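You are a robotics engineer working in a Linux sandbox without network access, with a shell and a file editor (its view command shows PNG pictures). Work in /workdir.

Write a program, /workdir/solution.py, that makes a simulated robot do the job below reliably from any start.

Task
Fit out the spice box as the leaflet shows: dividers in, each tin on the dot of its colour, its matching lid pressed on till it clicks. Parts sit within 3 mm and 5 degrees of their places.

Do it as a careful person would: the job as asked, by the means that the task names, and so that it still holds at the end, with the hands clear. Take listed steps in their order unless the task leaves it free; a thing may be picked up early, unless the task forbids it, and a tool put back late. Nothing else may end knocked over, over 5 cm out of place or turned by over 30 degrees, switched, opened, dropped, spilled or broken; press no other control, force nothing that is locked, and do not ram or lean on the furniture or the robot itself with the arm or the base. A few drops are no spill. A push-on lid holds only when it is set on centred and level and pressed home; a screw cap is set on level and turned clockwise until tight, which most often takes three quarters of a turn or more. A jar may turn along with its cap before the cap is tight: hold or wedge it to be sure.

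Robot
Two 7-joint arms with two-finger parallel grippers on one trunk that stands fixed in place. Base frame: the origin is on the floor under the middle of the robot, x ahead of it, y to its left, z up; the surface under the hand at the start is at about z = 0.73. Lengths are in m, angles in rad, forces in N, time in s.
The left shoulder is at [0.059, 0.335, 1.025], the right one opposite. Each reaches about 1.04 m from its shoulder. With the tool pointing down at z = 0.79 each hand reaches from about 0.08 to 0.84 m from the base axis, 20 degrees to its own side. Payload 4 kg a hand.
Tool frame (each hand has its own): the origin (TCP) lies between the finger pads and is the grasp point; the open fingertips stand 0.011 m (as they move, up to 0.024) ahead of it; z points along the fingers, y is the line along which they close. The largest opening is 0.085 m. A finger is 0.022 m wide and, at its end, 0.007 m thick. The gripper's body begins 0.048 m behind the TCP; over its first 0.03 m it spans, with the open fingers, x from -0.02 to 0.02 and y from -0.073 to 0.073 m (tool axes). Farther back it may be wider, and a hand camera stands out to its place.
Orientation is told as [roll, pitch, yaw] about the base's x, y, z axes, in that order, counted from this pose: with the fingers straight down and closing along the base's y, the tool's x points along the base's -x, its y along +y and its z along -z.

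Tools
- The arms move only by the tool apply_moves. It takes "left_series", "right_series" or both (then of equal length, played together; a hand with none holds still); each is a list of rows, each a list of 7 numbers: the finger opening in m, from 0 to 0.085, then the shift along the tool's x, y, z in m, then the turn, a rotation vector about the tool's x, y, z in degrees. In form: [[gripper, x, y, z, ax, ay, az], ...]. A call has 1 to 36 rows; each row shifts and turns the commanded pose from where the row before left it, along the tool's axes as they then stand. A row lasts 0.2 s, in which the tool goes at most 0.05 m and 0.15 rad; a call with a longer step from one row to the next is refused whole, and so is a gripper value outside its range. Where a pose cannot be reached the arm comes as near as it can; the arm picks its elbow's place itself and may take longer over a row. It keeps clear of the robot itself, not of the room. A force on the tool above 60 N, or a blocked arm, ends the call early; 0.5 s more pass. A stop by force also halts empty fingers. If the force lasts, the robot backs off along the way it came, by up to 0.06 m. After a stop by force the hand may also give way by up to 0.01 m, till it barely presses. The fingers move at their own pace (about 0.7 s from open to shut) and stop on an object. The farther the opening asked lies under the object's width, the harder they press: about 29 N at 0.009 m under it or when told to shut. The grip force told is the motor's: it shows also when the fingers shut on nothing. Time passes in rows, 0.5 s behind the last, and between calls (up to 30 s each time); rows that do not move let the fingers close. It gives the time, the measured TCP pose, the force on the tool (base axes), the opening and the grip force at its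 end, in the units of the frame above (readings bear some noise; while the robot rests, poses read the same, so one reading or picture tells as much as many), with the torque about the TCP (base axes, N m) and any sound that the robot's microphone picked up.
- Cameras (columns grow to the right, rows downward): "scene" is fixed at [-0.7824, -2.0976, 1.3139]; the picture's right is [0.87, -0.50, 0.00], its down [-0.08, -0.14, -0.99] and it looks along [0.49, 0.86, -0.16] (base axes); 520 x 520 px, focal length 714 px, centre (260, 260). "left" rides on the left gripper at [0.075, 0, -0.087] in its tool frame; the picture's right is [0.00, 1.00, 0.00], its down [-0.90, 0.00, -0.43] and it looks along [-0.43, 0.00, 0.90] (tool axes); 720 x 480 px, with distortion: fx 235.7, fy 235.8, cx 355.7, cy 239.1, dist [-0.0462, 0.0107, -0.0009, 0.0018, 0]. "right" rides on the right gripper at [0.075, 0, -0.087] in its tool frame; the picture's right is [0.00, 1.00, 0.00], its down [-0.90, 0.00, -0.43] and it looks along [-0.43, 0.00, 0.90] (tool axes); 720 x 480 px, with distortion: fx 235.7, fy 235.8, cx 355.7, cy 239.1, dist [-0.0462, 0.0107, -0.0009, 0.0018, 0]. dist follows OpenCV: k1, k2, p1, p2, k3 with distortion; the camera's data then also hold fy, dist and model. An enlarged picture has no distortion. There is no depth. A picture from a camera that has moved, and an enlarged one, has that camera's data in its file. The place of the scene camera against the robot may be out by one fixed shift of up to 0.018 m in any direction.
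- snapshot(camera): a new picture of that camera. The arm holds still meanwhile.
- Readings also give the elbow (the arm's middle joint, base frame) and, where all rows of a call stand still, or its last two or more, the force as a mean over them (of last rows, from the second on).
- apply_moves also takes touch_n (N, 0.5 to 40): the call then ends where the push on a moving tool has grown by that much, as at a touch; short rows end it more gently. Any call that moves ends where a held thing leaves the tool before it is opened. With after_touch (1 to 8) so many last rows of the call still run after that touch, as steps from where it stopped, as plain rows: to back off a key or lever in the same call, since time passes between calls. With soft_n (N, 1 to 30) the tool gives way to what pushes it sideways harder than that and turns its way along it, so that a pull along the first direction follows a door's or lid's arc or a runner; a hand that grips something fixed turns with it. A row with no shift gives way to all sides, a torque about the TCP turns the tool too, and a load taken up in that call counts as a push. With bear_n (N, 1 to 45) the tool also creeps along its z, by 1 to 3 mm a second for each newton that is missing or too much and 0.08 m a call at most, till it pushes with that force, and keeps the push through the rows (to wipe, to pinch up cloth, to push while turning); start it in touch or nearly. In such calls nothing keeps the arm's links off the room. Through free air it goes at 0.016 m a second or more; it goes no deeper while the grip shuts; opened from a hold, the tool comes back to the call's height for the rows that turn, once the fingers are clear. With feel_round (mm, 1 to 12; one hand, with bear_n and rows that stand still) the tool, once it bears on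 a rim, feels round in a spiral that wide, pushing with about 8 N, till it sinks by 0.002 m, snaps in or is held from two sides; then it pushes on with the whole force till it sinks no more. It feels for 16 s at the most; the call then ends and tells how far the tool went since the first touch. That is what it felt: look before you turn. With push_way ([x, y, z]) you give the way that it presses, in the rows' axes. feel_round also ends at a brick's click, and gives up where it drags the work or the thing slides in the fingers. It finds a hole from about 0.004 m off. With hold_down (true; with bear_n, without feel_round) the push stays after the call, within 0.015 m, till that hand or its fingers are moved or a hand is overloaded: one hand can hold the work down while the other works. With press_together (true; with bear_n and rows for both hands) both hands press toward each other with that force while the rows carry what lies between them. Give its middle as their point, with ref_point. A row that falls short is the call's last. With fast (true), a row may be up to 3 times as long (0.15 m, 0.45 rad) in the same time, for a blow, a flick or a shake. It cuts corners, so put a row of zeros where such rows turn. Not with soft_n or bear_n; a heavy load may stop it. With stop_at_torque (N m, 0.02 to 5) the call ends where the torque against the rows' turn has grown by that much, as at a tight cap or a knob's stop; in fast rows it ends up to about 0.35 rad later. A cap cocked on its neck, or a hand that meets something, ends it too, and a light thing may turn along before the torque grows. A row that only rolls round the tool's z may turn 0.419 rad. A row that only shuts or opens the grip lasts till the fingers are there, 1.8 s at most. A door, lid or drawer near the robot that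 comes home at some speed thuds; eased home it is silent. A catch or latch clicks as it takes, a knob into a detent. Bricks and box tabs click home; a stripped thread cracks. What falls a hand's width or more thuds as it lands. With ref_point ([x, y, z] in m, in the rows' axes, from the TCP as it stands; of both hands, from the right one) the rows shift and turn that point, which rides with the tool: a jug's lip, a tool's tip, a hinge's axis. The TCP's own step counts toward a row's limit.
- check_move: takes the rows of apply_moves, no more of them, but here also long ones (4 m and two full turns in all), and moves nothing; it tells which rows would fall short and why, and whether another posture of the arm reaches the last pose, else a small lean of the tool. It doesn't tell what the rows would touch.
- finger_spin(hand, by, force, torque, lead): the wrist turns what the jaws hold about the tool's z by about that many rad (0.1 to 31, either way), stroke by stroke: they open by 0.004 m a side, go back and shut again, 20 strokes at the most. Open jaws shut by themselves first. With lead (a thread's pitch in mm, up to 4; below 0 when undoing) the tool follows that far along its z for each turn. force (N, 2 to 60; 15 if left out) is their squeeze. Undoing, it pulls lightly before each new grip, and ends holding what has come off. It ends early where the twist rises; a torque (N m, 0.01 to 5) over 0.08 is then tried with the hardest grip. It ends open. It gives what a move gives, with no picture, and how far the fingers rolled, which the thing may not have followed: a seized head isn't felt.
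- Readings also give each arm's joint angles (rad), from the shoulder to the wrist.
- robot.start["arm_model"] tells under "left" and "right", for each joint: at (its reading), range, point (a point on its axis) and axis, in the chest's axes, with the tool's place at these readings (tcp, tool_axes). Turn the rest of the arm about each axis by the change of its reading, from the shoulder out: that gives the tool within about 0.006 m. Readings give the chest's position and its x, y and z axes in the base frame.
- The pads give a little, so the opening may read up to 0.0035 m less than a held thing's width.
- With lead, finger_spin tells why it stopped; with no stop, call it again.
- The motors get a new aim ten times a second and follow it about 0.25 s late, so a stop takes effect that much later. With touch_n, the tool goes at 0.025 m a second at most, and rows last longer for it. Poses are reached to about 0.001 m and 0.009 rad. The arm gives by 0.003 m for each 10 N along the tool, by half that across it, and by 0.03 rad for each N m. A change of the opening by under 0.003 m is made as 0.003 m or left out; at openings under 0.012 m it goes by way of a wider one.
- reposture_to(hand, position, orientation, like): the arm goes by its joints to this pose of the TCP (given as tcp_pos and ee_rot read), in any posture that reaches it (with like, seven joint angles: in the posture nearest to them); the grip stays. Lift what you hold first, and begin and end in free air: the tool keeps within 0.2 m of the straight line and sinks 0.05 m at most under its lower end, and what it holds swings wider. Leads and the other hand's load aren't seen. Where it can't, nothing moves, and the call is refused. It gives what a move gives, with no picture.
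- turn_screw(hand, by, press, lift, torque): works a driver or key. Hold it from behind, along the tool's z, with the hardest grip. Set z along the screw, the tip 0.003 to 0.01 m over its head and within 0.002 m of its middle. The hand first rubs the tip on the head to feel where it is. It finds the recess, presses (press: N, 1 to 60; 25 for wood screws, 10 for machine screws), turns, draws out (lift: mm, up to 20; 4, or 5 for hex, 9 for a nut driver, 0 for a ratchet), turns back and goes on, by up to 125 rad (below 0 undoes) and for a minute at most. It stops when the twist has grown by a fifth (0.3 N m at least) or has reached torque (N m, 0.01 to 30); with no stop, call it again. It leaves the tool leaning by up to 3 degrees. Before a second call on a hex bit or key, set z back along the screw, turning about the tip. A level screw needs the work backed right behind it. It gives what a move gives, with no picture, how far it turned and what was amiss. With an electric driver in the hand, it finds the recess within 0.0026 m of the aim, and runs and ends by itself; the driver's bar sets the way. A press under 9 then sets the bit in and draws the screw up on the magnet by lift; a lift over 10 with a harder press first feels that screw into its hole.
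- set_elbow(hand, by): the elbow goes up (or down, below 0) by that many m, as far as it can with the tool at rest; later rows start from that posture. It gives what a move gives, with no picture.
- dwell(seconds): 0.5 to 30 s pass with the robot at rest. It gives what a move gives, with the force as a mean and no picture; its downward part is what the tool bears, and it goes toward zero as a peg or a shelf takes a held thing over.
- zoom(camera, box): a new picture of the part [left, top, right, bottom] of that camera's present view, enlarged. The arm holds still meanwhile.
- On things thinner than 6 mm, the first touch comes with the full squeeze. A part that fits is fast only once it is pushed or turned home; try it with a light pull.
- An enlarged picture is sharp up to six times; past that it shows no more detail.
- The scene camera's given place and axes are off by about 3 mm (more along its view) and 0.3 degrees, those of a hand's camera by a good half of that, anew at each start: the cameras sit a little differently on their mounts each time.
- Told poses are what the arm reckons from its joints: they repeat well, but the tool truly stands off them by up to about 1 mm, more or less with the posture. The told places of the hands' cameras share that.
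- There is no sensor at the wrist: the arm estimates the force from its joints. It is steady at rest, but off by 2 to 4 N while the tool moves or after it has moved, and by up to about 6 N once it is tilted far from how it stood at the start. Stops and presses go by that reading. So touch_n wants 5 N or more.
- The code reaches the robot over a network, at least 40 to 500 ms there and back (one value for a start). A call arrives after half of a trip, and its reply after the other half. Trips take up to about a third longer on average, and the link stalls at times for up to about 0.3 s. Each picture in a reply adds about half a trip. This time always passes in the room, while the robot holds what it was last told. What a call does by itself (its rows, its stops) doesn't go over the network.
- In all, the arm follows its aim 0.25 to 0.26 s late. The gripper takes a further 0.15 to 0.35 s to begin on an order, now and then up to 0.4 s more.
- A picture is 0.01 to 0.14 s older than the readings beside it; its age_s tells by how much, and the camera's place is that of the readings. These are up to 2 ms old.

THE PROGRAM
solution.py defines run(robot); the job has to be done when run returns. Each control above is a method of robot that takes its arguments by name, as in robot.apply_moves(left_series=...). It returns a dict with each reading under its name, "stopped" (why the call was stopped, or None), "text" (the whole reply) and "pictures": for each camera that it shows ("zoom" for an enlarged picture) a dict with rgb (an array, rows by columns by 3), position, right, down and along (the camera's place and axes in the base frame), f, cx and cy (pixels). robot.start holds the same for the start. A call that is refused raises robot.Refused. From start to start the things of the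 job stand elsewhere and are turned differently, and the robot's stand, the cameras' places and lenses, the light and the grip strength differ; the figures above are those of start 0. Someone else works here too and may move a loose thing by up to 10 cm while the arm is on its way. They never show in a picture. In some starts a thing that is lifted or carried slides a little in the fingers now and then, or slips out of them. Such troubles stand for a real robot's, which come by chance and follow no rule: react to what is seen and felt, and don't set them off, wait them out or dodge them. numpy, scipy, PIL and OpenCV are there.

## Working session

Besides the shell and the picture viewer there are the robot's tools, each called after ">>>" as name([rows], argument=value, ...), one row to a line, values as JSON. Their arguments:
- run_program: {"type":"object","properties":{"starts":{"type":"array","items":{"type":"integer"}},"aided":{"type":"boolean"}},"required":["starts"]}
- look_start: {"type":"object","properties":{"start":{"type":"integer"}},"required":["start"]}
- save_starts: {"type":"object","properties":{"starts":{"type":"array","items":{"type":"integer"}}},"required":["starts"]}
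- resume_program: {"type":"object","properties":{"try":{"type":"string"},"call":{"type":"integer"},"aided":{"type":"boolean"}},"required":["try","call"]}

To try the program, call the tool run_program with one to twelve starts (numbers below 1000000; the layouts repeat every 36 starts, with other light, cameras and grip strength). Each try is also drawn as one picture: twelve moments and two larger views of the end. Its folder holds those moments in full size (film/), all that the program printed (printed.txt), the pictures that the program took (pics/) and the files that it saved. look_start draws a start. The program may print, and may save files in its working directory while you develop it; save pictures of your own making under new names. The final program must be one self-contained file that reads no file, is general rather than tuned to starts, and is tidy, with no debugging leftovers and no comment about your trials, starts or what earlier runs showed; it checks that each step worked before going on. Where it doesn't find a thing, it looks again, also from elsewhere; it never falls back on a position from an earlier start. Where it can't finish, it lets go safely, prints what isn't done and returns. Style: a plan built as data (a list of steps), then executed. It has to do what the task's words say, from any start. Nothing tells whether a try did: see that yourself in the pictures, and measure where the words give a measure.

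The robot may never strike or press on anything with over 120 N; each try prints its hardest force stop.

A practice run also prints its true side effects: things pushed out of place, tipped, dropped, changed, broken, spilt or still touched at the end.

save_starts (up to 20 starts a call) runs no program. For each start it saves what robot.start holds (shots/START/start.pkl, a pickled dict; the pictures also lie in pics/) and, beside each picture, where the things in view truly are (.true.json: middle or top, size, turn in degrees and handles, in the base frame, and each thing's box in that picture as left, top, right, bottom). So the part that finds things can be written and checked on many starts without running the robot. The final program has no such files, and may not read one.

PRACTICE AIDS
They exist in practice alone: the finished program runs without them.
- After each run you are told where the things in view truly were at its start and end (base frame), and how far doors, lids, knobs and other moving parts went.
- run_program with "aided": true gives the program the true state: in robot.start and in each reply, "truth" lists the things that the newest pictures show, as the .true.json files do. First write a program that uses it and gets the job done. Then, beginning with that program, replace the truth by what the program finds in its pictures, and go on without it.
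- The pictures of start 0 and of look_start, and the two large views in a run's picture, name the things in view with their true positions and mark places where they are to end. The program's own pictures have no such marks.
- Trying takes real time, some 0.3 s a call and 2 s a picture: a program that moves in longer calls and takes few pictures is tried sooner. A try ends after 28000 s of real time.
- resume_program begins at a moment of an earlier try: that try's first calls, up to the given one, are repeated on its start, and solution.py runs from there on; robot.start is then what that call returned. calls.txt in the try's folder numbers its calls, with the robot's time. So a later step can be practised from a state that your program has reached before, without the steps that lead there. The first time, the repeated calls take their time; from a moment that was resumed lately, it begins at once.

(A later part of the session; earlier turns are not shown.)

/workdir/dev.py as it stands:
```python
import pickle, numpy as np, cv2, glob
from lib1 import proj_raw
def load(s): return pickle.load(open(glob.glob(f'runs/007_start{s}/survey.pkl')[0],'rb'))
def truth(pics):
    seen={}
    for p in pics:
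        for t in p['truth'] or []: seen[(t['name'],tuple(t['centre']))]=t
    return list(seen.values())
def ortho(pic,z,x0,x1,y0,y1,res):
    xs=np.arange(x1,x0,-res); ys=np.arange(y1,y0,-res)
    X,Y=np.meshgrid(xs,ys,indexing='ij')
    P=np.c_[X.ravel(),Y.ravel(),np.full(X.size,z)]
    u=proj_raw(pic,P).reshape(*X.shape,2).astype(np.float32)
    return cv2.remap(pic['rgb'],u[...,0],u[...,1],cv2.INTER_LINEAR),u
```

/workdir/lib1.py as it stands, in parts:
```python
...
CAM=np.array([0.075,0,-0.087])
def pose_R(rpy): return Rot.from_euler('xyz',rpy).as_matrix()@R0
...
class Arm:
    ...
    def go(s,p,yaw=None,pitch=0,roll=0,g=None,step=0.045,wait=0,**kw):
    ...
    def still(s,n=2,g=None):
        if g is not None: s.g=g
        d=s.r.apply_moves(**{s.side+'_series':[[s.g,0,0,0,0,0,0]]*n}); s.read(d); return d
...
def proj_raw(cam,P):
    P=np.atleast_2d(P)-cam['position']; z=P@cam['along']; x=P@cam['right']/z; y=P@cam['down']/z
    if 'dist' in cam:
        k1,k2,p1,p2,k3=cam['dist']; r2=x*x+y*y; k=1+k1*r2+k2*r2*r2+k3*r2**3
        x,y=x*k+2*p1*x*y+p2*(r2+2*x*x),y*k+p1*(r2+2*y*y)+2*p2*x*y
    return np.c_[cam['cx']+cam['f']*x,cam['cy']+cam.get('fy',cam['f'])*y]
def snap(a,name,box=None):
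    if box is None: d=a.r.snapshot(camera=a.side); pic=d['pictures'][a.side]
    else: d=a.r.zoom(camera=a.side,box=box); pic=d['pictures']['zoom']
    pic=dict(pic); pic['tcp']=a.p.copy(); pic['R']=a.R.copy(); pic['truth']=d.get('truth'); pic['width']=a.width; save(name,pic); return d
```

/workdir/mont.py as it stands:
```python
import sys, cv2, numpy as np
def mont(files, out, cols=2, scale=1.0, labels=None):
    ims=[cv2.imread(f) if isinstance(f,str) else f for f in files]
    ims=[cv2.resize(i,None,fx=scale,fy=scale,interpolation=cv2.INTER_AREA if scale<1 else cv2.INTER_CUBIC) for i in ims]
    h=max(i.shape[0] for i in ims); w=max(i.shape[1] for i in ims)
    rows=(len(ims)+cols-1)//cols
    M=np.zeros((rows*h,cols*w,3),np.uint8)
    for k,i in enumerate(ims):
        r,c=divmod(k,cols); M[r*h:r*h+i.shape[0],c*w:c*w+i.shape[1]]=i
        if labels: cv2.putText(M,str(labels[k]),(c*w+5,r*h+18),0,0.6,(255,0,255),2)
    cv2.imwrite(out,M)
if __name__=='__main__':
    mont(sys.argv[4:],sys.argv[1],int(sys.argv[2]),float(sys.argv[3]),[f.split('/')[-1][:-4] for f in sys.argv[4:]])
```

```bash
cd /workdir; cat > t3.py <<'E'
from dev import *
np.set_printoptions(precision=4,suppress=True)
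for s in [0, 1, 2, 3, 7, 11]:
    pics=load(s); A=[]
    for p in pics:
        A.append(np.r_[p['R'].T@(p['position']-p['tcp']),p['R'].T@p['along'],p['R'].T@p['right']])
    A=np.array(A); print(s,A.mean(0),A.std(0)[[0,1,2,3,4,6]],p['f'],p['fy'],p['cx'],p['cy'],p['dist'])
for s in range(4):
    d=pickle.load(open(f'shots/{s}/start.pkl','rb')); m=d['arm_model']['left']
    P=np.array(m['point']); print(np.linalg.norm(P[3]-P[1]),np.linalg.norm(P[5]-P[3]),np.linalg.norm(np.array(m['tcp'])-P[5]),P[0],P[1],d['pictures']['right']['f'])
E
python3 t3.py; cat runs/005_start0/pics/*zoom.json | head -c 900
```

```text
0 [ 0.0756  0.     -0.0865 -0.4308  0.0002  0.9024  0.0012  1.      0.0003] [0.0003 0.0003 0.0003 0.0007 0.0008 0.0007] 235.7 235.8 355.7 239.1 [-0.0462  0.0107 -0.0009  0.0018  0.    ]
1 [ 0.0744  0.0006 -0.0863 -0.4301  0.0011  0.9028  0.0007  1.     -0.0009] [0.0003 0.0003 0.0002 0.0009 0.0012 0.0009] 235.7 235.8 355.7 239.1 [-0.0462  0.0107 -0.0009  0.0018  0.    ]
2 [ 0.0742  0.0001 -0.0867 -0.4307 -0.002   0.9025 -0.0014  1.      0.0015] [0.0002 0.0003 0.0002 0.0007 0.0009 0.0006] 235.7 235.8 355.7 239.1 [-0.0462  0.0107 -0.0009  0.0018  0.    ]
3 [ 0.0752  0.0004 -0.0863 -0.43    0.0001  0.9028  0.0003  1.      0.0001] [0.0004 0.0002 0.0003 0.0007 0.001  0.0008] 235.7 235.8 355.7 239.1 [-0.0462  0.0107 -0.0009  0.0018  0.    ]
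7 [ 0.0741 -0.0006 -0.0863 -0.4299 -0.0009  0.9029 -0.0021  1.     -0.    ] [0.0003 0.0002 0.0002 0.0006 0.0008 0.0007] 235.7 235.8 355.7 239.1 [-0.0462  0.0107 -0.0009  0.0018  0.    ]
11 [ 0.0751  0.0007 -0.0863 -0.4302 -0.0001  0.9027  0.0005  1.      0.0003] [0.0002 0.0002 0.0002 0.0003 0.0005 0.0006] 235.7 235.8 355.7 239.1 [-0.0462  0.0107 -0.0009  0.0018  0.    ]
0.4207339539423934 0.3143575353001738 0.30950016155084636 [ 0.06    0.33   -0.1284] [0.0592 0.3353 0.    ] 235.7
0.4207935479543383 0.3143291427787121 0.3095003231016084 [ 0.06    0.33   -0.1284] [0.0582 0.3351 0.    ] 235.7
0.4207600147352407 0.3144330930420652 0.30950001615508843 [ 0.06    0.33   -0.1284] [0.0584 0.3351 0.    ] 235.7
0.4207600147352407 0.3144289108844796 0.30950008077543373 [ 0.06    0.33   -0.1284] [0.0587 0.3352 0.    ] 235.7
{"position": [0.4666, 0.3001, 1.139], "right": [0.0026, 1.0, -0.0027], "down": [0.4187, 0.0013, 0.9082], "along": [0.9082, -0.0035, -0.4186], "f": 1398.2, "cx": 635.3, "cy": 295.5, "age_s": 0.045}{"position": [0.4666, 0.3001, 1.139], "right": [0.0026, 1.0, -0.0026], "down": [0.4186, 0.0013, 0.9082], "along": [0.9082, -0.0035, -0.4186], "f": 1405.1, "cx": 93.6, "cy": 295.5, "age_s": 0.029}{"position": [0.4666, 0.3001, 1.139], "right": [0.0027, 1.0, -0.0026], "down": [0.4186, 0.0012, 0.9082], "along": [0.9082, -0.0035, -0.4186], "f": 1384.5, "cx": 634.8, "cy": 682.2, "age_s": 0.037}{"position": [0.4666, 0.3001, 1.139], "right": [0.0026, 1.0, -0.0025], "down": [0.4187, 0.0012, 0.9082], "along": [0.9082, -0.0035, -0.4187], "f": 1391.7, "cx": 94.9, "cy": 683.3, "age_s": 0.045}{"position": [0.4923, 0.3496, 1.0], "right": [0.9642, 0.2654, -0.0004], "down": [0.2654, -0.9642, 0.0004], "along": [-
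```

```bash
cd /workdir; cat lib1.py > solution.py; cat >> solution.py <<'E'
def camnow(a):
    c=dict(a.r.start['pictures'][a.side]); c['position']=a.p+a.R@CAM
    c['right']=a.R@[0,1,0]; c['down']=a.R@[-.9028,0,-.43]; c['along']=a.R@[-.43,0,.9028]; return c
def zoom_at(a,P,half,name):
    c=camnow(a); u=proj_raw(c,P)[0]; h=half*c['f']/((np.array(P)-c['position'])@c['along'])
    box=[max(0,u[0]-h*1.5),max(0,u[1]-h),min(720,u[0]+h*1.5),min(480,u[1]+h)]
    snap(a,name,[int(b) for b in box])
def over(L,P,h,yaw,pitch=0,back=0):
    R=pose_R(np.radians([0,pitch,yaw])); f=-np.array([np.cos(np.radians(yaw)),np.sin(np.radians(yaw)),0])
    L.go(np.array(P)+[0,0,h]+f*back-R@CAM,yaw,pitch,wait=2)
def run(robot):
    L=Arm(robot,'left'); R=Arm(robot,'right')
    R.go([0.30,-0.42,1.08],-70)
    T={t['name']:t for t in robot.start['truth']}
    b=T['spice box']['centre'][:2]+[0.738]
    for i,(yaw,h) in enumerate([(-90,0.19),(-180,0.28),(-270,0.19),(-225,0.24),(-135,0.24)]):
        over(L,b,h,yaw,0,0.01); zoom_at(L,b,0.135,f'cal{i}')
    for n in ('white tin','black tin'):
        t=T[n]['centre'][:2]+[0.788]
        over(L,t,0.15,-135); zoom_at(L,t,0.03,n.split()[0]+'top')
    over(L,t,0.15,-135,0,0.12); zoom_at(L,np.array(t)-[0,0,.02],0.04,'tinobl')
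    t=T['red lid']['centre'][:2]+[0.7435]
    over(L,t,0.2,-200); over(L,t,0.16,-200); zoom_at(L,t,0.03,'lidtop')
    t=T['long divider']['centre'][:2]+[0.77]
    over(L,t,0.2,-180); over(L,t,0.15,-180); zoom_at(L,t,0.085,'longtop'); zoom_at(L,t,0.03,'longtop2')
    over(L,t,0.2,-180,0,-0.2);  zoom_at(L,np.array(t),0.085,'longobl')
    snap(L,'open')
    L.still(6,0.048); snap(L,'half')
    L.still(6,0.008); snap(L,'shut')
E
```

```text
(no output)
```

>>> run_program(starts=[1], aided=true)

```text
start 1: the program crashed; ended at 42 s after 26 calls; force stops 0; side effects: none; picture: runs/008_start1/film.png
truly, at the start (base frame, m): spice box middle [0.565, 0.29, 0.754], turned -90.0 degrees; long divider middle [0.681, 0.3, 0.754], turned -90.0 degrees; short divider middle [0.721, 0.374, 0.754], turned -90.0 degrees; short divider middle [0.721, 0.226, 0.754], turned -90.0 degrees; short divider middle [0.729, 0.05, 0.746], turned 81.0 degrees; red tin middle [0.618, 0.582, 0.759], turned 154.0 degrees; yellow tin middle [0.593, 0.676, 0.759], turned 32.0 degrees; green tin middle [0.403, 0.34, 0.759], turned 145.0 degrees; blue tin middle [0.577, 0.478, 0.759], turned -97.0 degrees; orange tin middle [0.74, 0.482, 0.759], turned 100.0 degrees; black tin middle [0.324, 0.673, 0.759], turned -100.0 degrees; white tin middle [0.339, 0.461, 0.759], turned -27.0 degrees; purple tin middle [0.498, 0.665, 0.759], turned -157.0 degrees; red lid middle [0.494, 0.069, 0.737], turned 23.0 degrees; yellow lid middle [0.626, 0.109, 0.737], turned -117.0 degrees; green lid middle [0.633, -0.086, 0.737], turned 143.0 degrees
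truly, at the end (base frame, m): spice box middle [0.565, 0.29, 0.754], turned -90.0 degrees; long divider middle [0.681, 0.3, 0.754], turned -90.0 degrees; short divider middle [0.721, 0.374, 0.754], turned -90.0 degrees; short divider middle [0.721, 0.226, 0.754], turned -90.0 degrees; short divider middle [0.729, 0.05, 0.746], turned 81.0 degrees; red tin middle [0.618, 0.582, 0.759], turned 154.0 degrees; yellow tin middle [0.593, 0.676, 0.759], turned 32.0 degrees; green tin middle [0.403, 0.34, 0.759], turned 145.0 degrees; blue tin middle [0.577, 0.478, 0.759], turned -97.0 degrees; orange tin middle [0.74, 0.482, 0.759], turned 100.0 degrees; black tin middle [0.324, 0.673, 0.759], turned -100.0 degrees; white tin middle [0.339, 0.461, 0.759], turned -27.0 degrees; purple tin middle [0.498, 0.665, 0.759], turned -157.0 degrees; red lid middle [0.494, 0.069, 0.737], turned 23.0 degrees; yellow lid middle [0.626, 0.109, 0.737], turned -117.0 degrees; green lid middle [0.633, -0.086, 0.737], turned 143.0 degrees
Traceback (most recent call last):
  File "solution.py", line 83, in run
    over(L,t,0.2,-180,0,-0.2);  zoom_at(L,np.array(t),0.085,'longobl')
                                ~~~~~~~^^^^^^^^^^^^^^^^^^^^^^^^^^^^^^^
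  File "solution.py", line 64, in zoom_at
    snap(a,name,[int(b) for b in box])
    ~~~~^^^^^^^^^^^^^^^^^^^^^^^^^^^^^^
  File "solution.py", line 56, in snap
    else: d=a.r.zoom(camera=a.side,box=box); pic=d['pictures']['zoom']
            ~~~~~~~~^^^^^^^^^^^^^^^^^^^^^^^
Refused: -427 is not a number from 0 to 480
```

```bash
cd /workdir; python3 -c "
from mont import *
d='runs/008_start1/'
mont([d+n+'.png' for n in 'cal0 whitetop blacktop tinobl lidtop longtop2 half shut'.split()],'view/b.png',2,1.0)
"
```

```text
[ WARN:0@0.041] global loadsave.cpp:275 findDecoder imread_('runs/008_start1/half.png'): can't open/read file: check file path/integrity
[ WARN:0@0.041] global loadsave.cpp:275 findDecoder imread_('runs/008_start1/shut.png'): can't open/read file: check file path/integrity
Traceback (most recent call last):
  File "<string>", line 4, in <module>
    mont([d+n+'.png' for n in 'cal0 whitetop blacktop tinobl lidtop longtop2 half shut'.split()],'view/b.png',2,1.0)
    ~~~~^^^^^^^^^^^^^^^^^^^^^^^^^^^^^^^^^^^^^^^^^^^^^^^^^^^^^^^^^^^^^^^^^^^^^^^^^^^^^^^^^^^^^^^^^^^^^^^^^^^^^^^^^^^^
  File "/workdir/mont.py", line 4, in mont
    ims=[cv2.resize(i,None,fx=scale,fy=scale,interpolation=cv2.INTER_AREA if scale<1 else cv2.INTER_CUBIC) for i in ims]
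         ~~~~~~~~~~^^^^^^^^^^^^^^^^^^^^^^^^^^^^^^^^^^^^^^^^^^^^^^^^^^^^^^^^^^^^^^^^^^^^^^^^^^^^^^^^^^^^^^^
cv2.error: OpenCV(4.12.0) /io/opencv/modules/imgproc/src/resize.cpp:4208: error: (-215:Assertion failed) !ssize.empty() in function 'resize'
```

View /workdir/view/b.png

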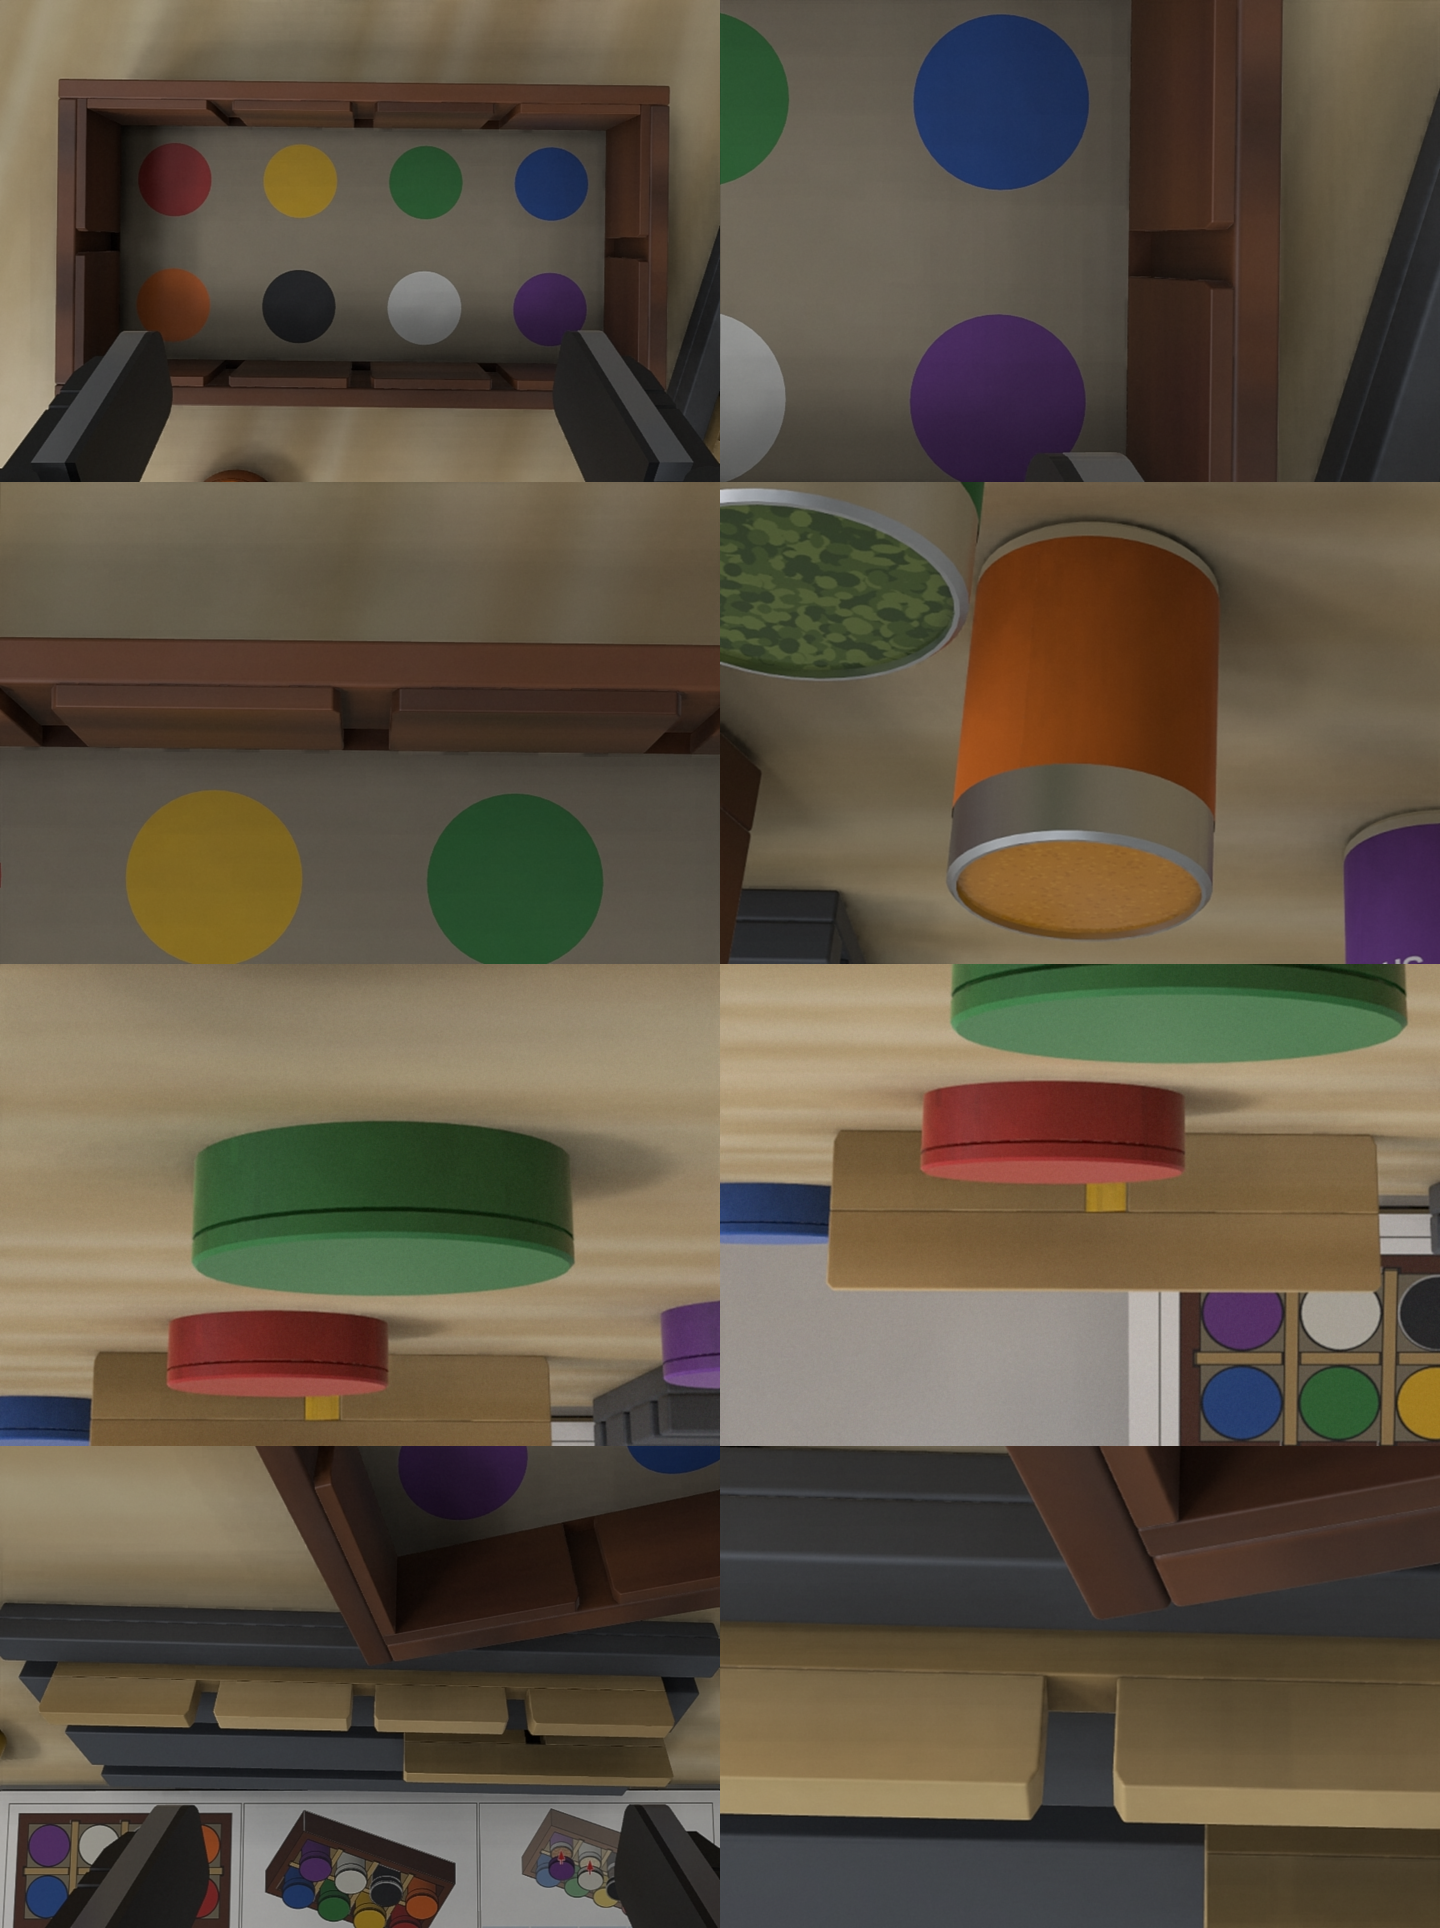

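```bash
cd /workdir; python3 -c "
from mont import *
d='runs/008_start1/'
mont([d+n+'.png' for n in 'cal0 whitetop blacktop tinobl lidtop longtop2'.split()],'view/b.png',3,0.7)
"
```

```text
(no output)
```

View /workdir/view/b.png

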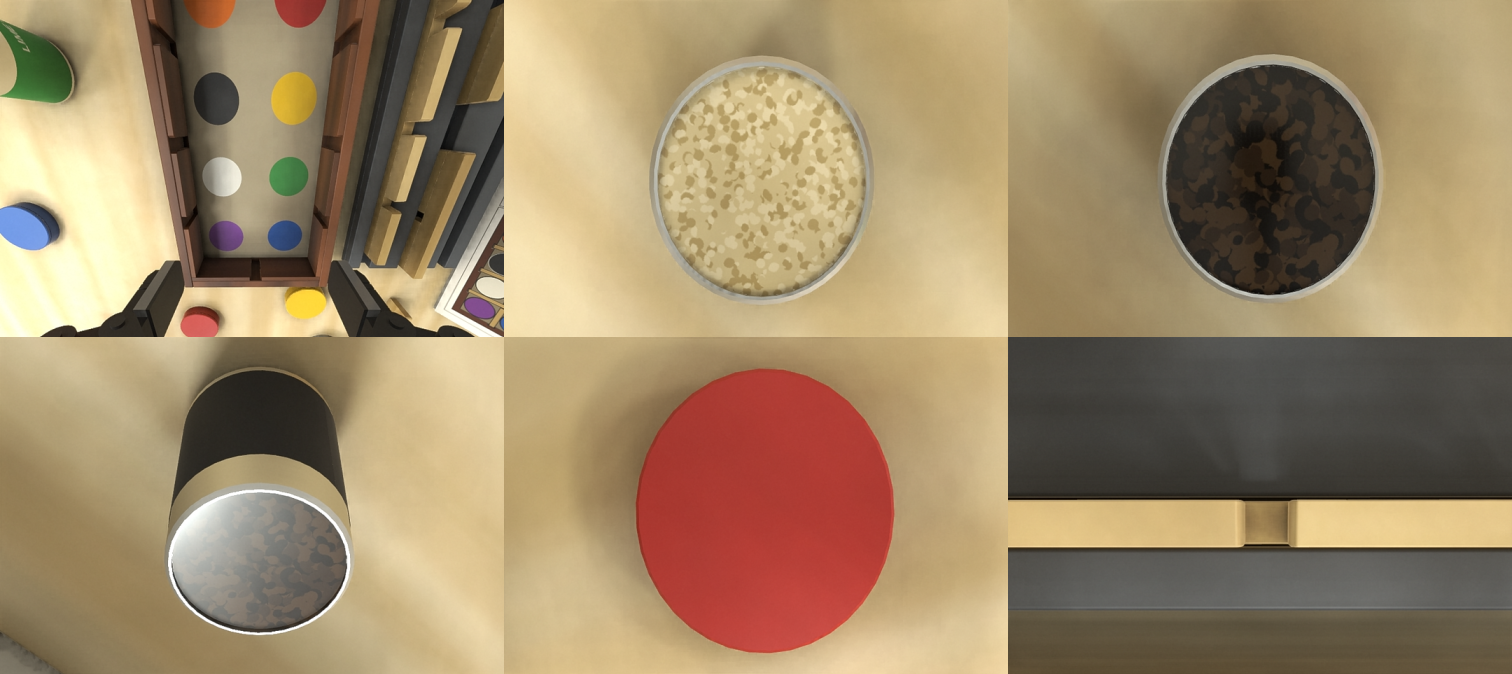

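```bash
mkdir -p /workdir/src; cd /workdir; cat > src/p1_geometry.py <<'E'
"""Fits out the spice box: dividers in, each tin on its dot, each lid pressed on.

The left hand does the work and looks with its own camera; the right hand only helps to stand up
a divider that lies flat.  Lengths are in m, angles in rad, places in the robot's base frame.
"""
import math
from dataclasses import dataclass, field

import cv2
import numpy as np
from scipy import ndimage
from scipy.optimize import least_squares, linear_sum_assignment
from scipy.spatial.transform import Rotation

MM = 0.001
DEG = math.pi / 180
UP = np.array([0.0, 0.0, 1.0])

# ---------------------------------------------------------------- the kit

TABLE_Z = 0.73
WORK_AREA = (0.20, 1.00, -0.26, 0.96)               # x from, x to, y from, y to

BOX_SIZE = np.array([248, 132, 48]) * MM
BOX_FLOOR = 8 * MM
BOX_WALL = 12 * MM
CELL_PITCH = 58 * MM
DOT_RADIUS = 17 * MM
RACK_FLOOR = 8 * MM
RACK_HEIGHT = 20 * MM
NOTCH_WIDTH = 9 * MM
SIZES = {"long": np.array([231, 8, 32]) * MM, "short": np.array([115, 8, 32]) * MM,
         "tin": np.array([42, 42, 58]) * MM, "lid": np.array([48, 48, 13.5]) * MM}

# Middle of each dot in the box's frame, in the leaflet's order: the back row, then the front row.
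DOTS = {colour: np.array([x, y]) * CELL_PITCH for colour, x, y in [
    ("blue", 1.5, 0.5), ("green", 0.5, 0.5), ("yellow", -0.5, 0.5), ("red", -1.5, 0.5),
    ("purple", 1.5, -0.5), ("white", 0.5, -0.5), ("black", -0.5, -0.5), ("orange", -1.5, -0.5)]}

# Tints, as View.tint gives them: lightness, red against blue, green against both.
PAINTS = {"red": (-0.65, 0.68, -0.49), "yellow": (-0.35, 1.05, 0.43), "green": (-0.65, -0.38, 0.47),
          "blue": (-0.70, -1.10, -0.13), "orange": (-0.55, 1.00, -0.03), "black": (-1.15, -0.30, -0.06),
          "white": (0.10, -0.29, -0.05), "purple": (-0.55, -0.50, -0.57)}
SPICES = {"red": (-0.62, 0.67, -0.25), "yellow": (-0.07, 0.30, 0.07), "green": (-0.57, 0.03, 0.28),
          "blue": (0.37, -0.34, -0.06), "orange": (-0.35, 1.11, 0.29), "black": (-0.94, -0.18, -0.06),
          "white": (0.15, -0.03, 0.01), "purple": (-0.53, 0.64, -0.01)}
BOX_TINT = (-0.60, 0.25, -0.11)
DIVIDER_TINT = (-0.30, 0.20, 0.035)


# ---------------------------------------------------------------- poses and shapes

def wrap(angle):
    return (angle + math.pi) % (2 * math.pi) - math.pi


def turn(roll=0.0, pitch=0.0, yaw=0.0):
    return Rotation.from_euler("xyz", [roll, pitch, yaw]).as_matrix()


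class Pose:
    """A frame: its origin p and its axes, the columns of R."""

    def __init__(self, p=(0, 0, 0), R=np.eye(3)):
        self.p, self.R = np.array(p, float), np.array(R, float)

    def __matmul__(self, other):
        return Pose(self(other.p), self.R @ other.R)

    def __call__(self, points):
        return np.asarray(points) @ self.R.T + self.p

    def inverse(self):
        return Pose(-self.R.T @ self.p, self.R.T)

    @property
    def yaw(self):
        return math.atan2(self.R[1, 0], self.R[0, 0])

    @property
    def tilt(self):
        return math.acos(np.clip(self.R[2, 2], -1, 1))

    def nudged(self, step):
        """Shifted along, and turned about, its heading, its left and the vertical."""
        axes = turn(yaw=self.yaw)
        return Pose(self.p + axes @ step[:3], Rotation.from_rotvec(axes @ step[3:]).as_matrix() @ self.R)


@dataclass
class Edges:
    """Points on the edges of a thing; each is in sight when one of the two faces beside it is."""
    points: np.ndarray
    tangents: np.ndarray
    faces: np.ndarray
    tags: np.ndarray

    def __add__(self, other):
        return Edges(*(np.concatenate(pair) for pair in zip(vars(self).values(), vars(other).values())))

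    def __getitem__(self, chosen):
        return Edges(*(column[chosen] for column in vars(self).values()))


def joined(pieces):
    return sum(pieces[1:], pieces[0])


def ring(radius, z, tag, cap=0, wall=True, middle=(0, 0), count=72):
    """A level circle beside an end face that looks up (cap 1) or down (cap -1), a round wall, or both."""
    angles = np.arange(count) * 2 * math.pi / count
    outward = np.column_stack([np.cos(angles), np.sin(angles), np.zeros(count)])
    end = np.tile(cap * UP, (count, 1))
    faces = np.stack([end if cap else outward, outward if wall else end], axis=1)
    return Edges(outward * radius + [*middle, z], np.cross(UP, outward), faces, np.full(count, tag))


def line(start, end, faces, tag, spacing):
    start, end = np.array(start, float), np.array(end, float)
    length = np.linalg.norm(end - start)
    count = max(3, round(length / spacing))
    places = np.linspace(1.5 * MM, length - 1.5 * MM, count)[:, None]
    way = (end - start) / length
    return Edges(start + places * way, np.tile(way, (count, 1)), np.tile(np.array(faces, float), (count, 1, 1)),
                 np.full(count, tag))


def divider_edges(kind):
    """The long divider has three notches in its top, a short one has one notch in its foot."""
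    x, y, z = SIZES[kind] / 2
    notched = 1 if kind == "long" else -1
    notches = np.array([-1, 0, 1] if kind == "long" else [0]) * CELL_PITCH
    stops = np.sort(np.r_[-x, notches - NOTCH_WIDTH / 2, notches + NOTCH_WIDTH / 2, x]).reshape(-1, 2)
    pieces = []
    for level, spans in ((notched, stops), (-notched, [(-x, x)])):
        for span in spans:
            for side in (-1, 1):
                pieces.append(line((span[0], side * y, level * z), (span[1], side * y, level * z),
                                   [level * UP, (0, side, 0)], "top" if level > 0 else "foot", 5 * MM))
            for at, way in zip(span, (-1, 1)):
                tag, depth = ("end", 0) if abs(at) == x else ("notch", z)
                pieces.append(line((at, -y, level * z), (at, y, level * z), [level * UP, (way, 0, 0)], tag, MM))
                if level == notched:
                    for side in (-1, 1):
                        pieces.append(line((at, side * y, level * z), (at, side * y, level * (depth - z)),
                                           [(way, 0, 0), (0, side, 0)], tag, 3 * MM))
    return joined(pieces)


def box_edges():
    """The frame of the box has its origin under the middle of its foot."""
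    x, y, z = BOX_SIZE / [2, 2, 1]
    corners = np.array([(x, y, z), (-x, y, z), (-x, -y, z), (x, -y, z), (x, y, z)])
    rim = [line(a, b, [UP, UP], "rim", 5 * MM) for a, b in zip(corners, corners[1:])]
    dots = [ring(DOT_RADIUS, BOX_FLOOR, "dot", cap=1, wall=False, middle=dot, count=40) for dot in DOTS.values()]
    return joined(rim + dots)


def tin_edges():
    radius, _, top = SIZES["tin"] / 2
    return joined([ring(radius, top - 0.8 * MM, "top", cap=1), ring(radius - 1.8 * MM, top, "top", cap=1, wall=False),
                   ring(radius, top - 12 * MM, "label"), ring(radius, 3 * MM - top, "label")])


def lid_edges():
    radius, _, top = SIZES["lid"] / 2
    return ring(radius, top - 0.8 * MM, "top", cap=1) + ring(radius, -top, "foot", cap=-1)


SHAPES = {"long": divider_edges("long"), "short": divider_edges("short"),
          "tin": tin_edges(), "lid": lid_edges(), "box": box_edges()}


# ---------------------------------------------------------------- the hand

TOOL_DOWN = np.diag([-1.0, 1.0, -1.0])
CAMERA_IN_TOOL = Pose([0.075, 0, -0.0865], np.column_stack([(0, 1, 0), (-0.9028, 0, -0.4301), (-0.4301, 0, 0.9028)]))
FULL_OPENING = 0.085
FINGER_WIDTH = 22 * MM


def fingertip(opening):
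    """How far the fingertips stand ahead of the TCP: they swing forward as they close."""
    return math.sqrt(0.0575 ** 2 - (opening / 2 - 0.0057) ** 2) - 0.033


def finger_thickness(behind_tip):
    return np.interp(behind_tip, np.array([0, 17, 20, 36, 46, 70]) * MM, np.array([7.5, 8, 13, 17, 32, 55]) * MM)
E
cat > src/p2_vision.py <<'E'
# ---------------------------------------------------------------- pictures

def tints(rgb):
    """Log lightness, red against blue and green against both: shade changes the first alone."""
    r, g, b = np.moveaxis(np.log(np.asarray(rgb, np.float32) + 8), -1, 0)
    return np.stack([(r + g + b) / 3, r - b, g - (r + b) / 2], axis=-1)


def sample(image, pixels):
    flat = np.asarray(pixels, np.float32).reshape(-1, 2)
    padded = np.resize(flat, (len(flat) // 1024 + 1, 1024, 2))
    values = cv2.remap(image, padded, None, cv2.INTER_LINEAR, borderMode=cv2.BORDER_REPLICATE)
    return values.reshape(-1, *image.shape[2:])[:len(flat)].reshape(*np.shape(pixels)[:-1], *image.shape[2:])


@dataclass
class Optics:
    """What is learnt about the hand's camera: how it truly sits, and how the table top looks in it."""
    mount: Pose = field(default_factory=Pose)
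    table: np.ndarray = field(default_factory=lambda: np.zeros(3, np.float32))


class Lens:
    """A camera at some pose, on a hand that is open by so much."""

    def __init__(self, data, told, opening, optics):
        self.data, self.told, self.opening, self.optics = data, told, opening, optics
        self.tool = told @ CAMERA_IN_TOOL.inverse()
        self.height, self.width = data["rgb"].shape[:2]

    @property
    def eye(self):
        return self.told(self.optics.mount.p)

    def project(self, points, mount=None):
        """Pixels and depths of points."""
        data = self.data
        x, y, z = np.moveaxis((self.told @ (mount or self.optics.mount)).inverse()(points), -1, 0)
        z = np.maximum(z, MM)
        x, y = x / z, y / z
        if "dist" in data:
            k1, k2, p1, p2, k3 = data["dist"]
            r2 = x * x + y * y
            gain = 1 + r2 * (k1 + r2 * (k2 + r2 * k3))
            x, y = (x * gain + 2 * p1 * x * y + p2 * (r2 + 2 * x * x),
                    y * gain + 2 * p2 * x * y + p1 * (r2 + 2 * y * y))
        return np.stack([data["cx"] + data["f"] * x, data["cy"] + data.get("fy", data["f"]) * y], axis=-1), z

    def sees(self, points, margin=2 * MM):
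        """Which points lie in the picture and are not behind the hand."""
        pixels, _ = self.project(points)
        seen = (pixels > 3).all(-1) & (pixels < [self.width - 4, self.height - 4]).all(-1)
        eye = CAMERA_IN_TOOL.p
        rays = self.tool.inverse()(points) - eye
        for face in (FINGER_WIDTH / 2 + margin, -FINGER_WIDTH / 2 - margin):
            share = (face - eye[0]) / np.minimum(rays[..., 0], -1e-6)
            aside = np.abs(rays[..., 1] * share) - self.opening / 2
            behind = fingertip(self.opening) - eye[2] - rays[..., 2] * share
            on_finger = (behind > -margin) & (aside > -margin) & (aside < finger_thickness(behind) + 3 * margin)
            seen &= (share > 1) | ~(on_finger | (behind > 0.032))
        return seen


class View(Lens):
    """A picture with its camera."""

    def __init__(self, picture, opening, optics):
        axes = Rotation.from_matrix(np.column_stack([picture["right"], picture["down"], picture["along"]]))
        super().__init__(picture, Pose(picture["position"], axes.as_matrix()), opening, optics)
        self.smooth = cv2.GaussianBlur(picture["rgb"].astype(np.float32), (0, 0), 0.8 if "dist" in picture else 1.2)
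        opponents = cv2.transform(self.smooth, np.array([[1 / 3, 1 / 3, 1 / 3], [1, 0, -1], [-0.7, 1.4, -0.7]]))
        self.slopes = [cv2.Sobel(opponents, -1, dx, 1 - dx, scale=1 / 8) for dx in (1, 0)]
        self.level = cv2.GaussianBlur(opponents[..., 0], (0, 0), 3) + 25

    def tint(self, points):
        """The tint at these points against that of the table top."""
        return tints(sample(self.smooth, self.project(points)[0])) - self.optics.table


def mismatch(tint, wanted):
    """How far tints lie from a wanted one; shade and gloss count little."""
    return np.linalg.norm((tint - np.asarray(wanted, np.float32)) * np.float32([0.35, 0.7, 1.3]), axis=-1)


# ---------------------------------------------------------------- fitting edges to pictures

class Profiles:
    """How strong an edge a view shows at each offset across each edge point of a thing that is in sight."""

    def __init__(self, view, edges, pose, reach, hidden=None):
        points = pose(edges.points)
        rays = view.eye - points
        rays /= np.linalg.norm(rays, axis=1, keepdims=True)
        shown = (np.einsum("nfk,nk->nf", edges.faces @ pose.R.T, rays).max(1) > 0.12) & view.sees(points)
        shown &= np.abs(np.sum(edges.tangents @ pose.R.T * rays, 1)) < 0.97
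        if hidden:
            shown &= ~hidden(view, points)
        self.view, self.edges = view, edges[shown]
        self.pixels, depth = view.project(points[shown])
        along = view.project(pose(self.edges.points + MM * self.edges.tangents))[0] - self.pixels
        along /= np.linalg.norm(along, axis=1, keepdims=True)
        self.across = along[:, ::-1] * [1, -1]
        self.pixel = depth / view.data["f"]
        self.grain = float(np.median(self.pixel)) if shown.any() else MM
        reach = max(reach, 2.5 * self.grain)
        self.offsets = np.linspace(-reach, reach, 2 * int(min(reach / (0.6 * self.grain), 100)) + 1)
        places = self.pixels[:, None] + (self.across / self.pixel[:, None])[:, None] * self.offsets[:, None]
        gx, gy = (sample(slope, places) for slope in view.slopes)
        ax, ay = along.T[:, :, None, None]
        slope = np.linalg.norm(gx * ay - gy * ax, axis=-1) - 0.7 * np.linalg.norm(gx * ax + gy * ay, axis=-1)
        slope = np.maximum(slope, 0) / sample(view.level, self.pixels)[:, None]
        self.strength = slope / (slope + 0.03)

    def shifts(self, pose, mount=None):
        """How far each edge point moves across its edge when the thing takes another pose."""
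        pixels, _ = self.view.project(pose(self.edges.points), mount)
        return np.sum((pixels - self.pixels) * self.across, 1) * self.pixel

    def peaks(self):
        """Offset and strength of the best edge near each point."""
        s = self.strength
        middle = s[:, 1:-1]
        crest = np.where((middle >= s[:, :-2]) & (middle > s[:, 2:]), middle, 0)
        best = np.argmax(crest * (1 - 0.6 * (self.offsets[1:-1] / self.offsets[-1]) ** 2), axis=1)
        rows = np.arange(len(s))
        a, b, c = (s[rows, best + k] for k in range(3))
        fine = np.clip((a - c) / np.minimum(2 * (a - 2 * b + c), -1e-9), -0.5, 0.5)
        return self.offsets[best + 1] + fine * (self.offsets[1] - self.offsets[0]), crest[rows, best]


@dataclass
class Fit:
    pose: Pose
    profiles: list

    def support(self, *tags):
        """The share of the edge points in sight (of those with these tags) that the pictures bear out."""
        hits = [np.zeros(0)]
        for each in self.profiles:
            offset, strength = each.peaks()
            hit = (np.abs(offset) < max(0.5 * MM, 1.1 * each.grain)) * np.clip((strength - 0.15) / 0.2, 0, 1)
            hits.append(hit[np.isin(each.edges.tags, tags)] if tags else hit)
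        hits = np.concatenate(hits)
        return hits.sum() / max(len(hits), 5)


def search(profiles, pose, span, rounds):
    """The nudge within the span that lays the most edge points on edges, from coarse to fine."""
    free = np.flatnonzero(span)
    rates = [np.column_stack([each.shifts(pose.nudged(0.01 * span * np.eye(6)[k])) / 0.01 for k in free])
             for each in profiles]
    random = np.random.default_rng(0)
    tries = np.vstack([np.zeros(len(free)), random.uniform(-1, 1, (400 * len(free), len(free)))])
    for spread in 0.2 * 0.5 ** np.arange(rounds):
        score = -0.02 * np.mean(tries ** 2, axis=1) * sum(len(rate) for rate in rates)
        for each, rate in zip(profiles, rates):
            step, count = each.offsets[1] - each.offsets[0], len(each.offsets)
            blur = 0.4 * spread * each.offsets[-1] / step
            wide = ndimage.gaussian_filter1d(ndimage.maximum_filter1d(each.strength, 2 * int(blur) + 1), 0.7 * blur)
            index = np.clip(np.rint(tries @ rate.T / step).astype(int) + count // 2, 0, count - 1)
            score += wide[np.arange(len(rate)), index].sum(1)
        best = tries[np.argsort(-score)[:20]]
        tries = np.clip(np.vstack([best, np.repeat(best, 40, 0) + random.normal(0, spread / 2, (800, len(free)))]), -1, 1)
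    step = np.zeros(6)
    step[free] = best[0] * span[free]
    return pose.nudged(step)


def polish(profiles, pose, span, mount_span=np.zeros(6)):
    """The pose, and the camera's seat if it is given a span, that best fit the nearest edges."""
    spans = np.r_[span, mount_span]
    free = np.flatnonzero(spans)
    peaks = [each.peaks() for each in profiles]
    mount = profiles[0].view.optics.mount

    def unpack(values):
        step = np.zeros(12)
        step[free] = values * spans[free]
        return pose.nudged(step[:6]), mount @ Pose(step[6:9], Rotation.from_rotvec(step[9:]).as_matrix())

    def errors(values):
        parts = [(each.shifts(*unpack(values)) - offset) * strength / (0.06 * MM + 0.25 * each.grain)
                 for each, (offset, strength) in zip(profiles, peaks)]
        return np.concatenate(parts + [values])

    return unpack(least_squares(errors, np.zeros(len(free)), loss="cauchy", max_nfev=12).x)


def fit(views, edges, pose, span, hidden=None, passes=2):
    """Fits a thing's edges to the views, nudging the pose by about the span at most (see Pose.nudged)."""
    span = np.array(span, float)
    extent = np.abs(edges.points - edges.points.mean(0)).max()

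    def read(reach):
        profiles = [Profiles(view, edges, pose, reach, hidden) for view in views]
        return [each for each in profiles if len(each.pixels) > 3]

    for scale in 0.4 ** np.arange(passes):
        profiles = read(scale * (np.linalg.norm(span[:3]) + span[3:].max() * extent))
        if profiles:
            pose = search(profiles, pose, scale * span, rounds=4)
    for _ in range(passes):
        profiles = read(0.7 * MM)
        if profiles:
            pose, _ = polish(profiles, pose, span)
    return Fit(pose, read(MM))


def on_table(shift, yaw=0.0):
    """The span of a thing that rests on something level."""
    return shift, shift, 0, 0, 0, yaw
E
cat > build.sh <<'E'
#!/bin/bash
# build.sh [extra file]  -> solution.py ; sol.py (for offline imports)
cd /workdir
python3 - "$@" <<'P'
import sys,glob
parts=[open(f).read().rstrip('\n') for f in sorted(glob.glob('src/p*.py'))]
text='\n\n\n'.join(parts)+'\n'
open('sol.py','w').write(text)
for f in sys.argv[1:]: text+='\n\n'+open(f).read()
open('solution.py','w').write(text)
P
E
chmod +x build.sh; ./build.sh
cat >> dev.py <<'E'
def pk(f): return pickle.load(open(f,'rb'))
def overlay(fit_or_profiles,view=None,base=None):
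    pr=getattr(fit_or_profiles,'profiles',fit_or_profiles); out=[]
    for e in pr:
        if view is not None and e.view is not view: continue
        im=e.view.data['rgb'][...,::-1].copy() if base is None else base
        off,st=e.peaks()
        for u,o,s in zip(e.pixels,off,st):
            good=abs(o)<max(.0005,1.1*e.grain) and s>0.25
            cv2.circle(im,(int(round(u[0]*16)),int(round(u[1]*16))),20,(0,255,0) if good else (255,0,255),-1,cv2.LINE_AA,4)
        out.append(im)
    return out
E
cat > t4.py <<'E'
from dev import *; from mont import *; from sol import *
np.set_printoptions(precision=2,suppress=True)
import time
d='runs/008_start1/'
op=Optics(); V=[View(pk(d+f'cal{i}.pkl'),0.085,op) for i in range(5)]
box=Pose([0.565,0.29,0.73],turn(yaw=-90*DEG)); E=SHAPES['box']; dots=E[E.tags=='dot']
t=time.time()
F=[fit([v],dots,box,(5*MM,5*MM,3*MM,0,0,2*DEG)) for v in V]
for f in F: print(f.pose.p*1e3,f.pose.yaw/DEG,f.support())
print(time.time()-t)
pr=[f.profiles[0] for f in F]
for zfree in (0,2*MM):
    p,m=polish(pr,F[0].pose if zfree else Pose([*F[0].pose.p[:2],.73],F[0].pose.R),np.array([5*MM,5*MM,zfree,0,0,2*DEG]),np.array([2*MM]*3+[.3*DEG]*3))
    print(p.p*1e3,p.yaw/DEG,m.p*1e3,Rotation.from_matrix(m.R).as_rotvec()/DEG,[round(float(np.median(np.abs(e.shifts(p,m)-e.peaks()[0])))*1e3,3) for e in pr])
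op.mount=m
for v in V:
    f=fit([v],dots,p,(2*MM,2*MM,3*MM,0,0,1*DEG)); g=fit([v],E[E.tags=='rim'],p,(2*MM,2*MM,3*MM,0,0,1*DEG))
    e=f.profiles[0]; o,s=e.peaks()
    # radial sign
    c=np.array([min(DOTS.values(),key=lambda q:np.hypot(*(q-x[:2]))) for x in e.edges.points]); out=e.edges.points.copy(); out[:,:2]=c+(out[:,:2]-c)*(1+1/17)
    sg=np.sum((v.project(f.pose(out))[0]-e.pixels)*e.across,1)*e.pixel*1e3
    print(f.pose.p*1e3,f.pose.yaw/DEG,round(f.support(),2),'dr',np.median(o/sg)*1e3,'| rim',g.pose.p*1e3,round(g.pose.yaw/DEG,2),round(g.support(),2))
pickle.dump(op.mount.__dict__,open('mount1.pkl','wb'))
E
python3 t4.py
```

```text
[564.95 288.57 736.92] -89.7180081311658 1.0
[562.4  288.7  736.85] -89.70838530426037 1.0
[562.95 291.23 736.87] -89.73899188194831 1.0
[561.92 289.98 736.89] -89.74779002121733 1.0
[563.66 288.27 736.8 ] -89.73240904792567 1.0
0.1551063060760498
[563.83 289.92 730.  ] -89.65633521591622 [-0.7  -4.13  5.65] [ 0.02 -0.07 -0.11] [0.091, 0.099, 0.098, 0.118, 0.103]
[563.84 289.9  714.78] -89.74295184156374 [ -0.82 -10.7   19.38] [ 0.01 -0.08 -0.02] [0.092, 0.097, 0.081, 0.104, 0.109]
[563.92 289.9  714.82] -89.73491287306372 1.0 dr -0.08764628185950832 | rim [565.96 293.97 710.61] -89.73 0.62
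[563.77 289.89 714.74] -89.72258118455628 1.0 dr -0.08476415186162235 | rim [562.47 287.32 710.87] -89.71 0.53
[563.91 289.91 714.75] -89.75703502872611 1.0 dr -0.08851408736625734 | rim [561.61 288.65 710.93] -89.75 0.4
[563.83 289.82 714.8 ] -89.76296861094572 1.0 dr -0.08617936983391748 | rim [565.18 287.54 709.43] -89.78 0.71
[563.8  289.99 714.7 ] -89.75036471110417 1.0 dr -0.07774612857669791 | rim [565.2  292.4  709.43] -89.74 0.66
```

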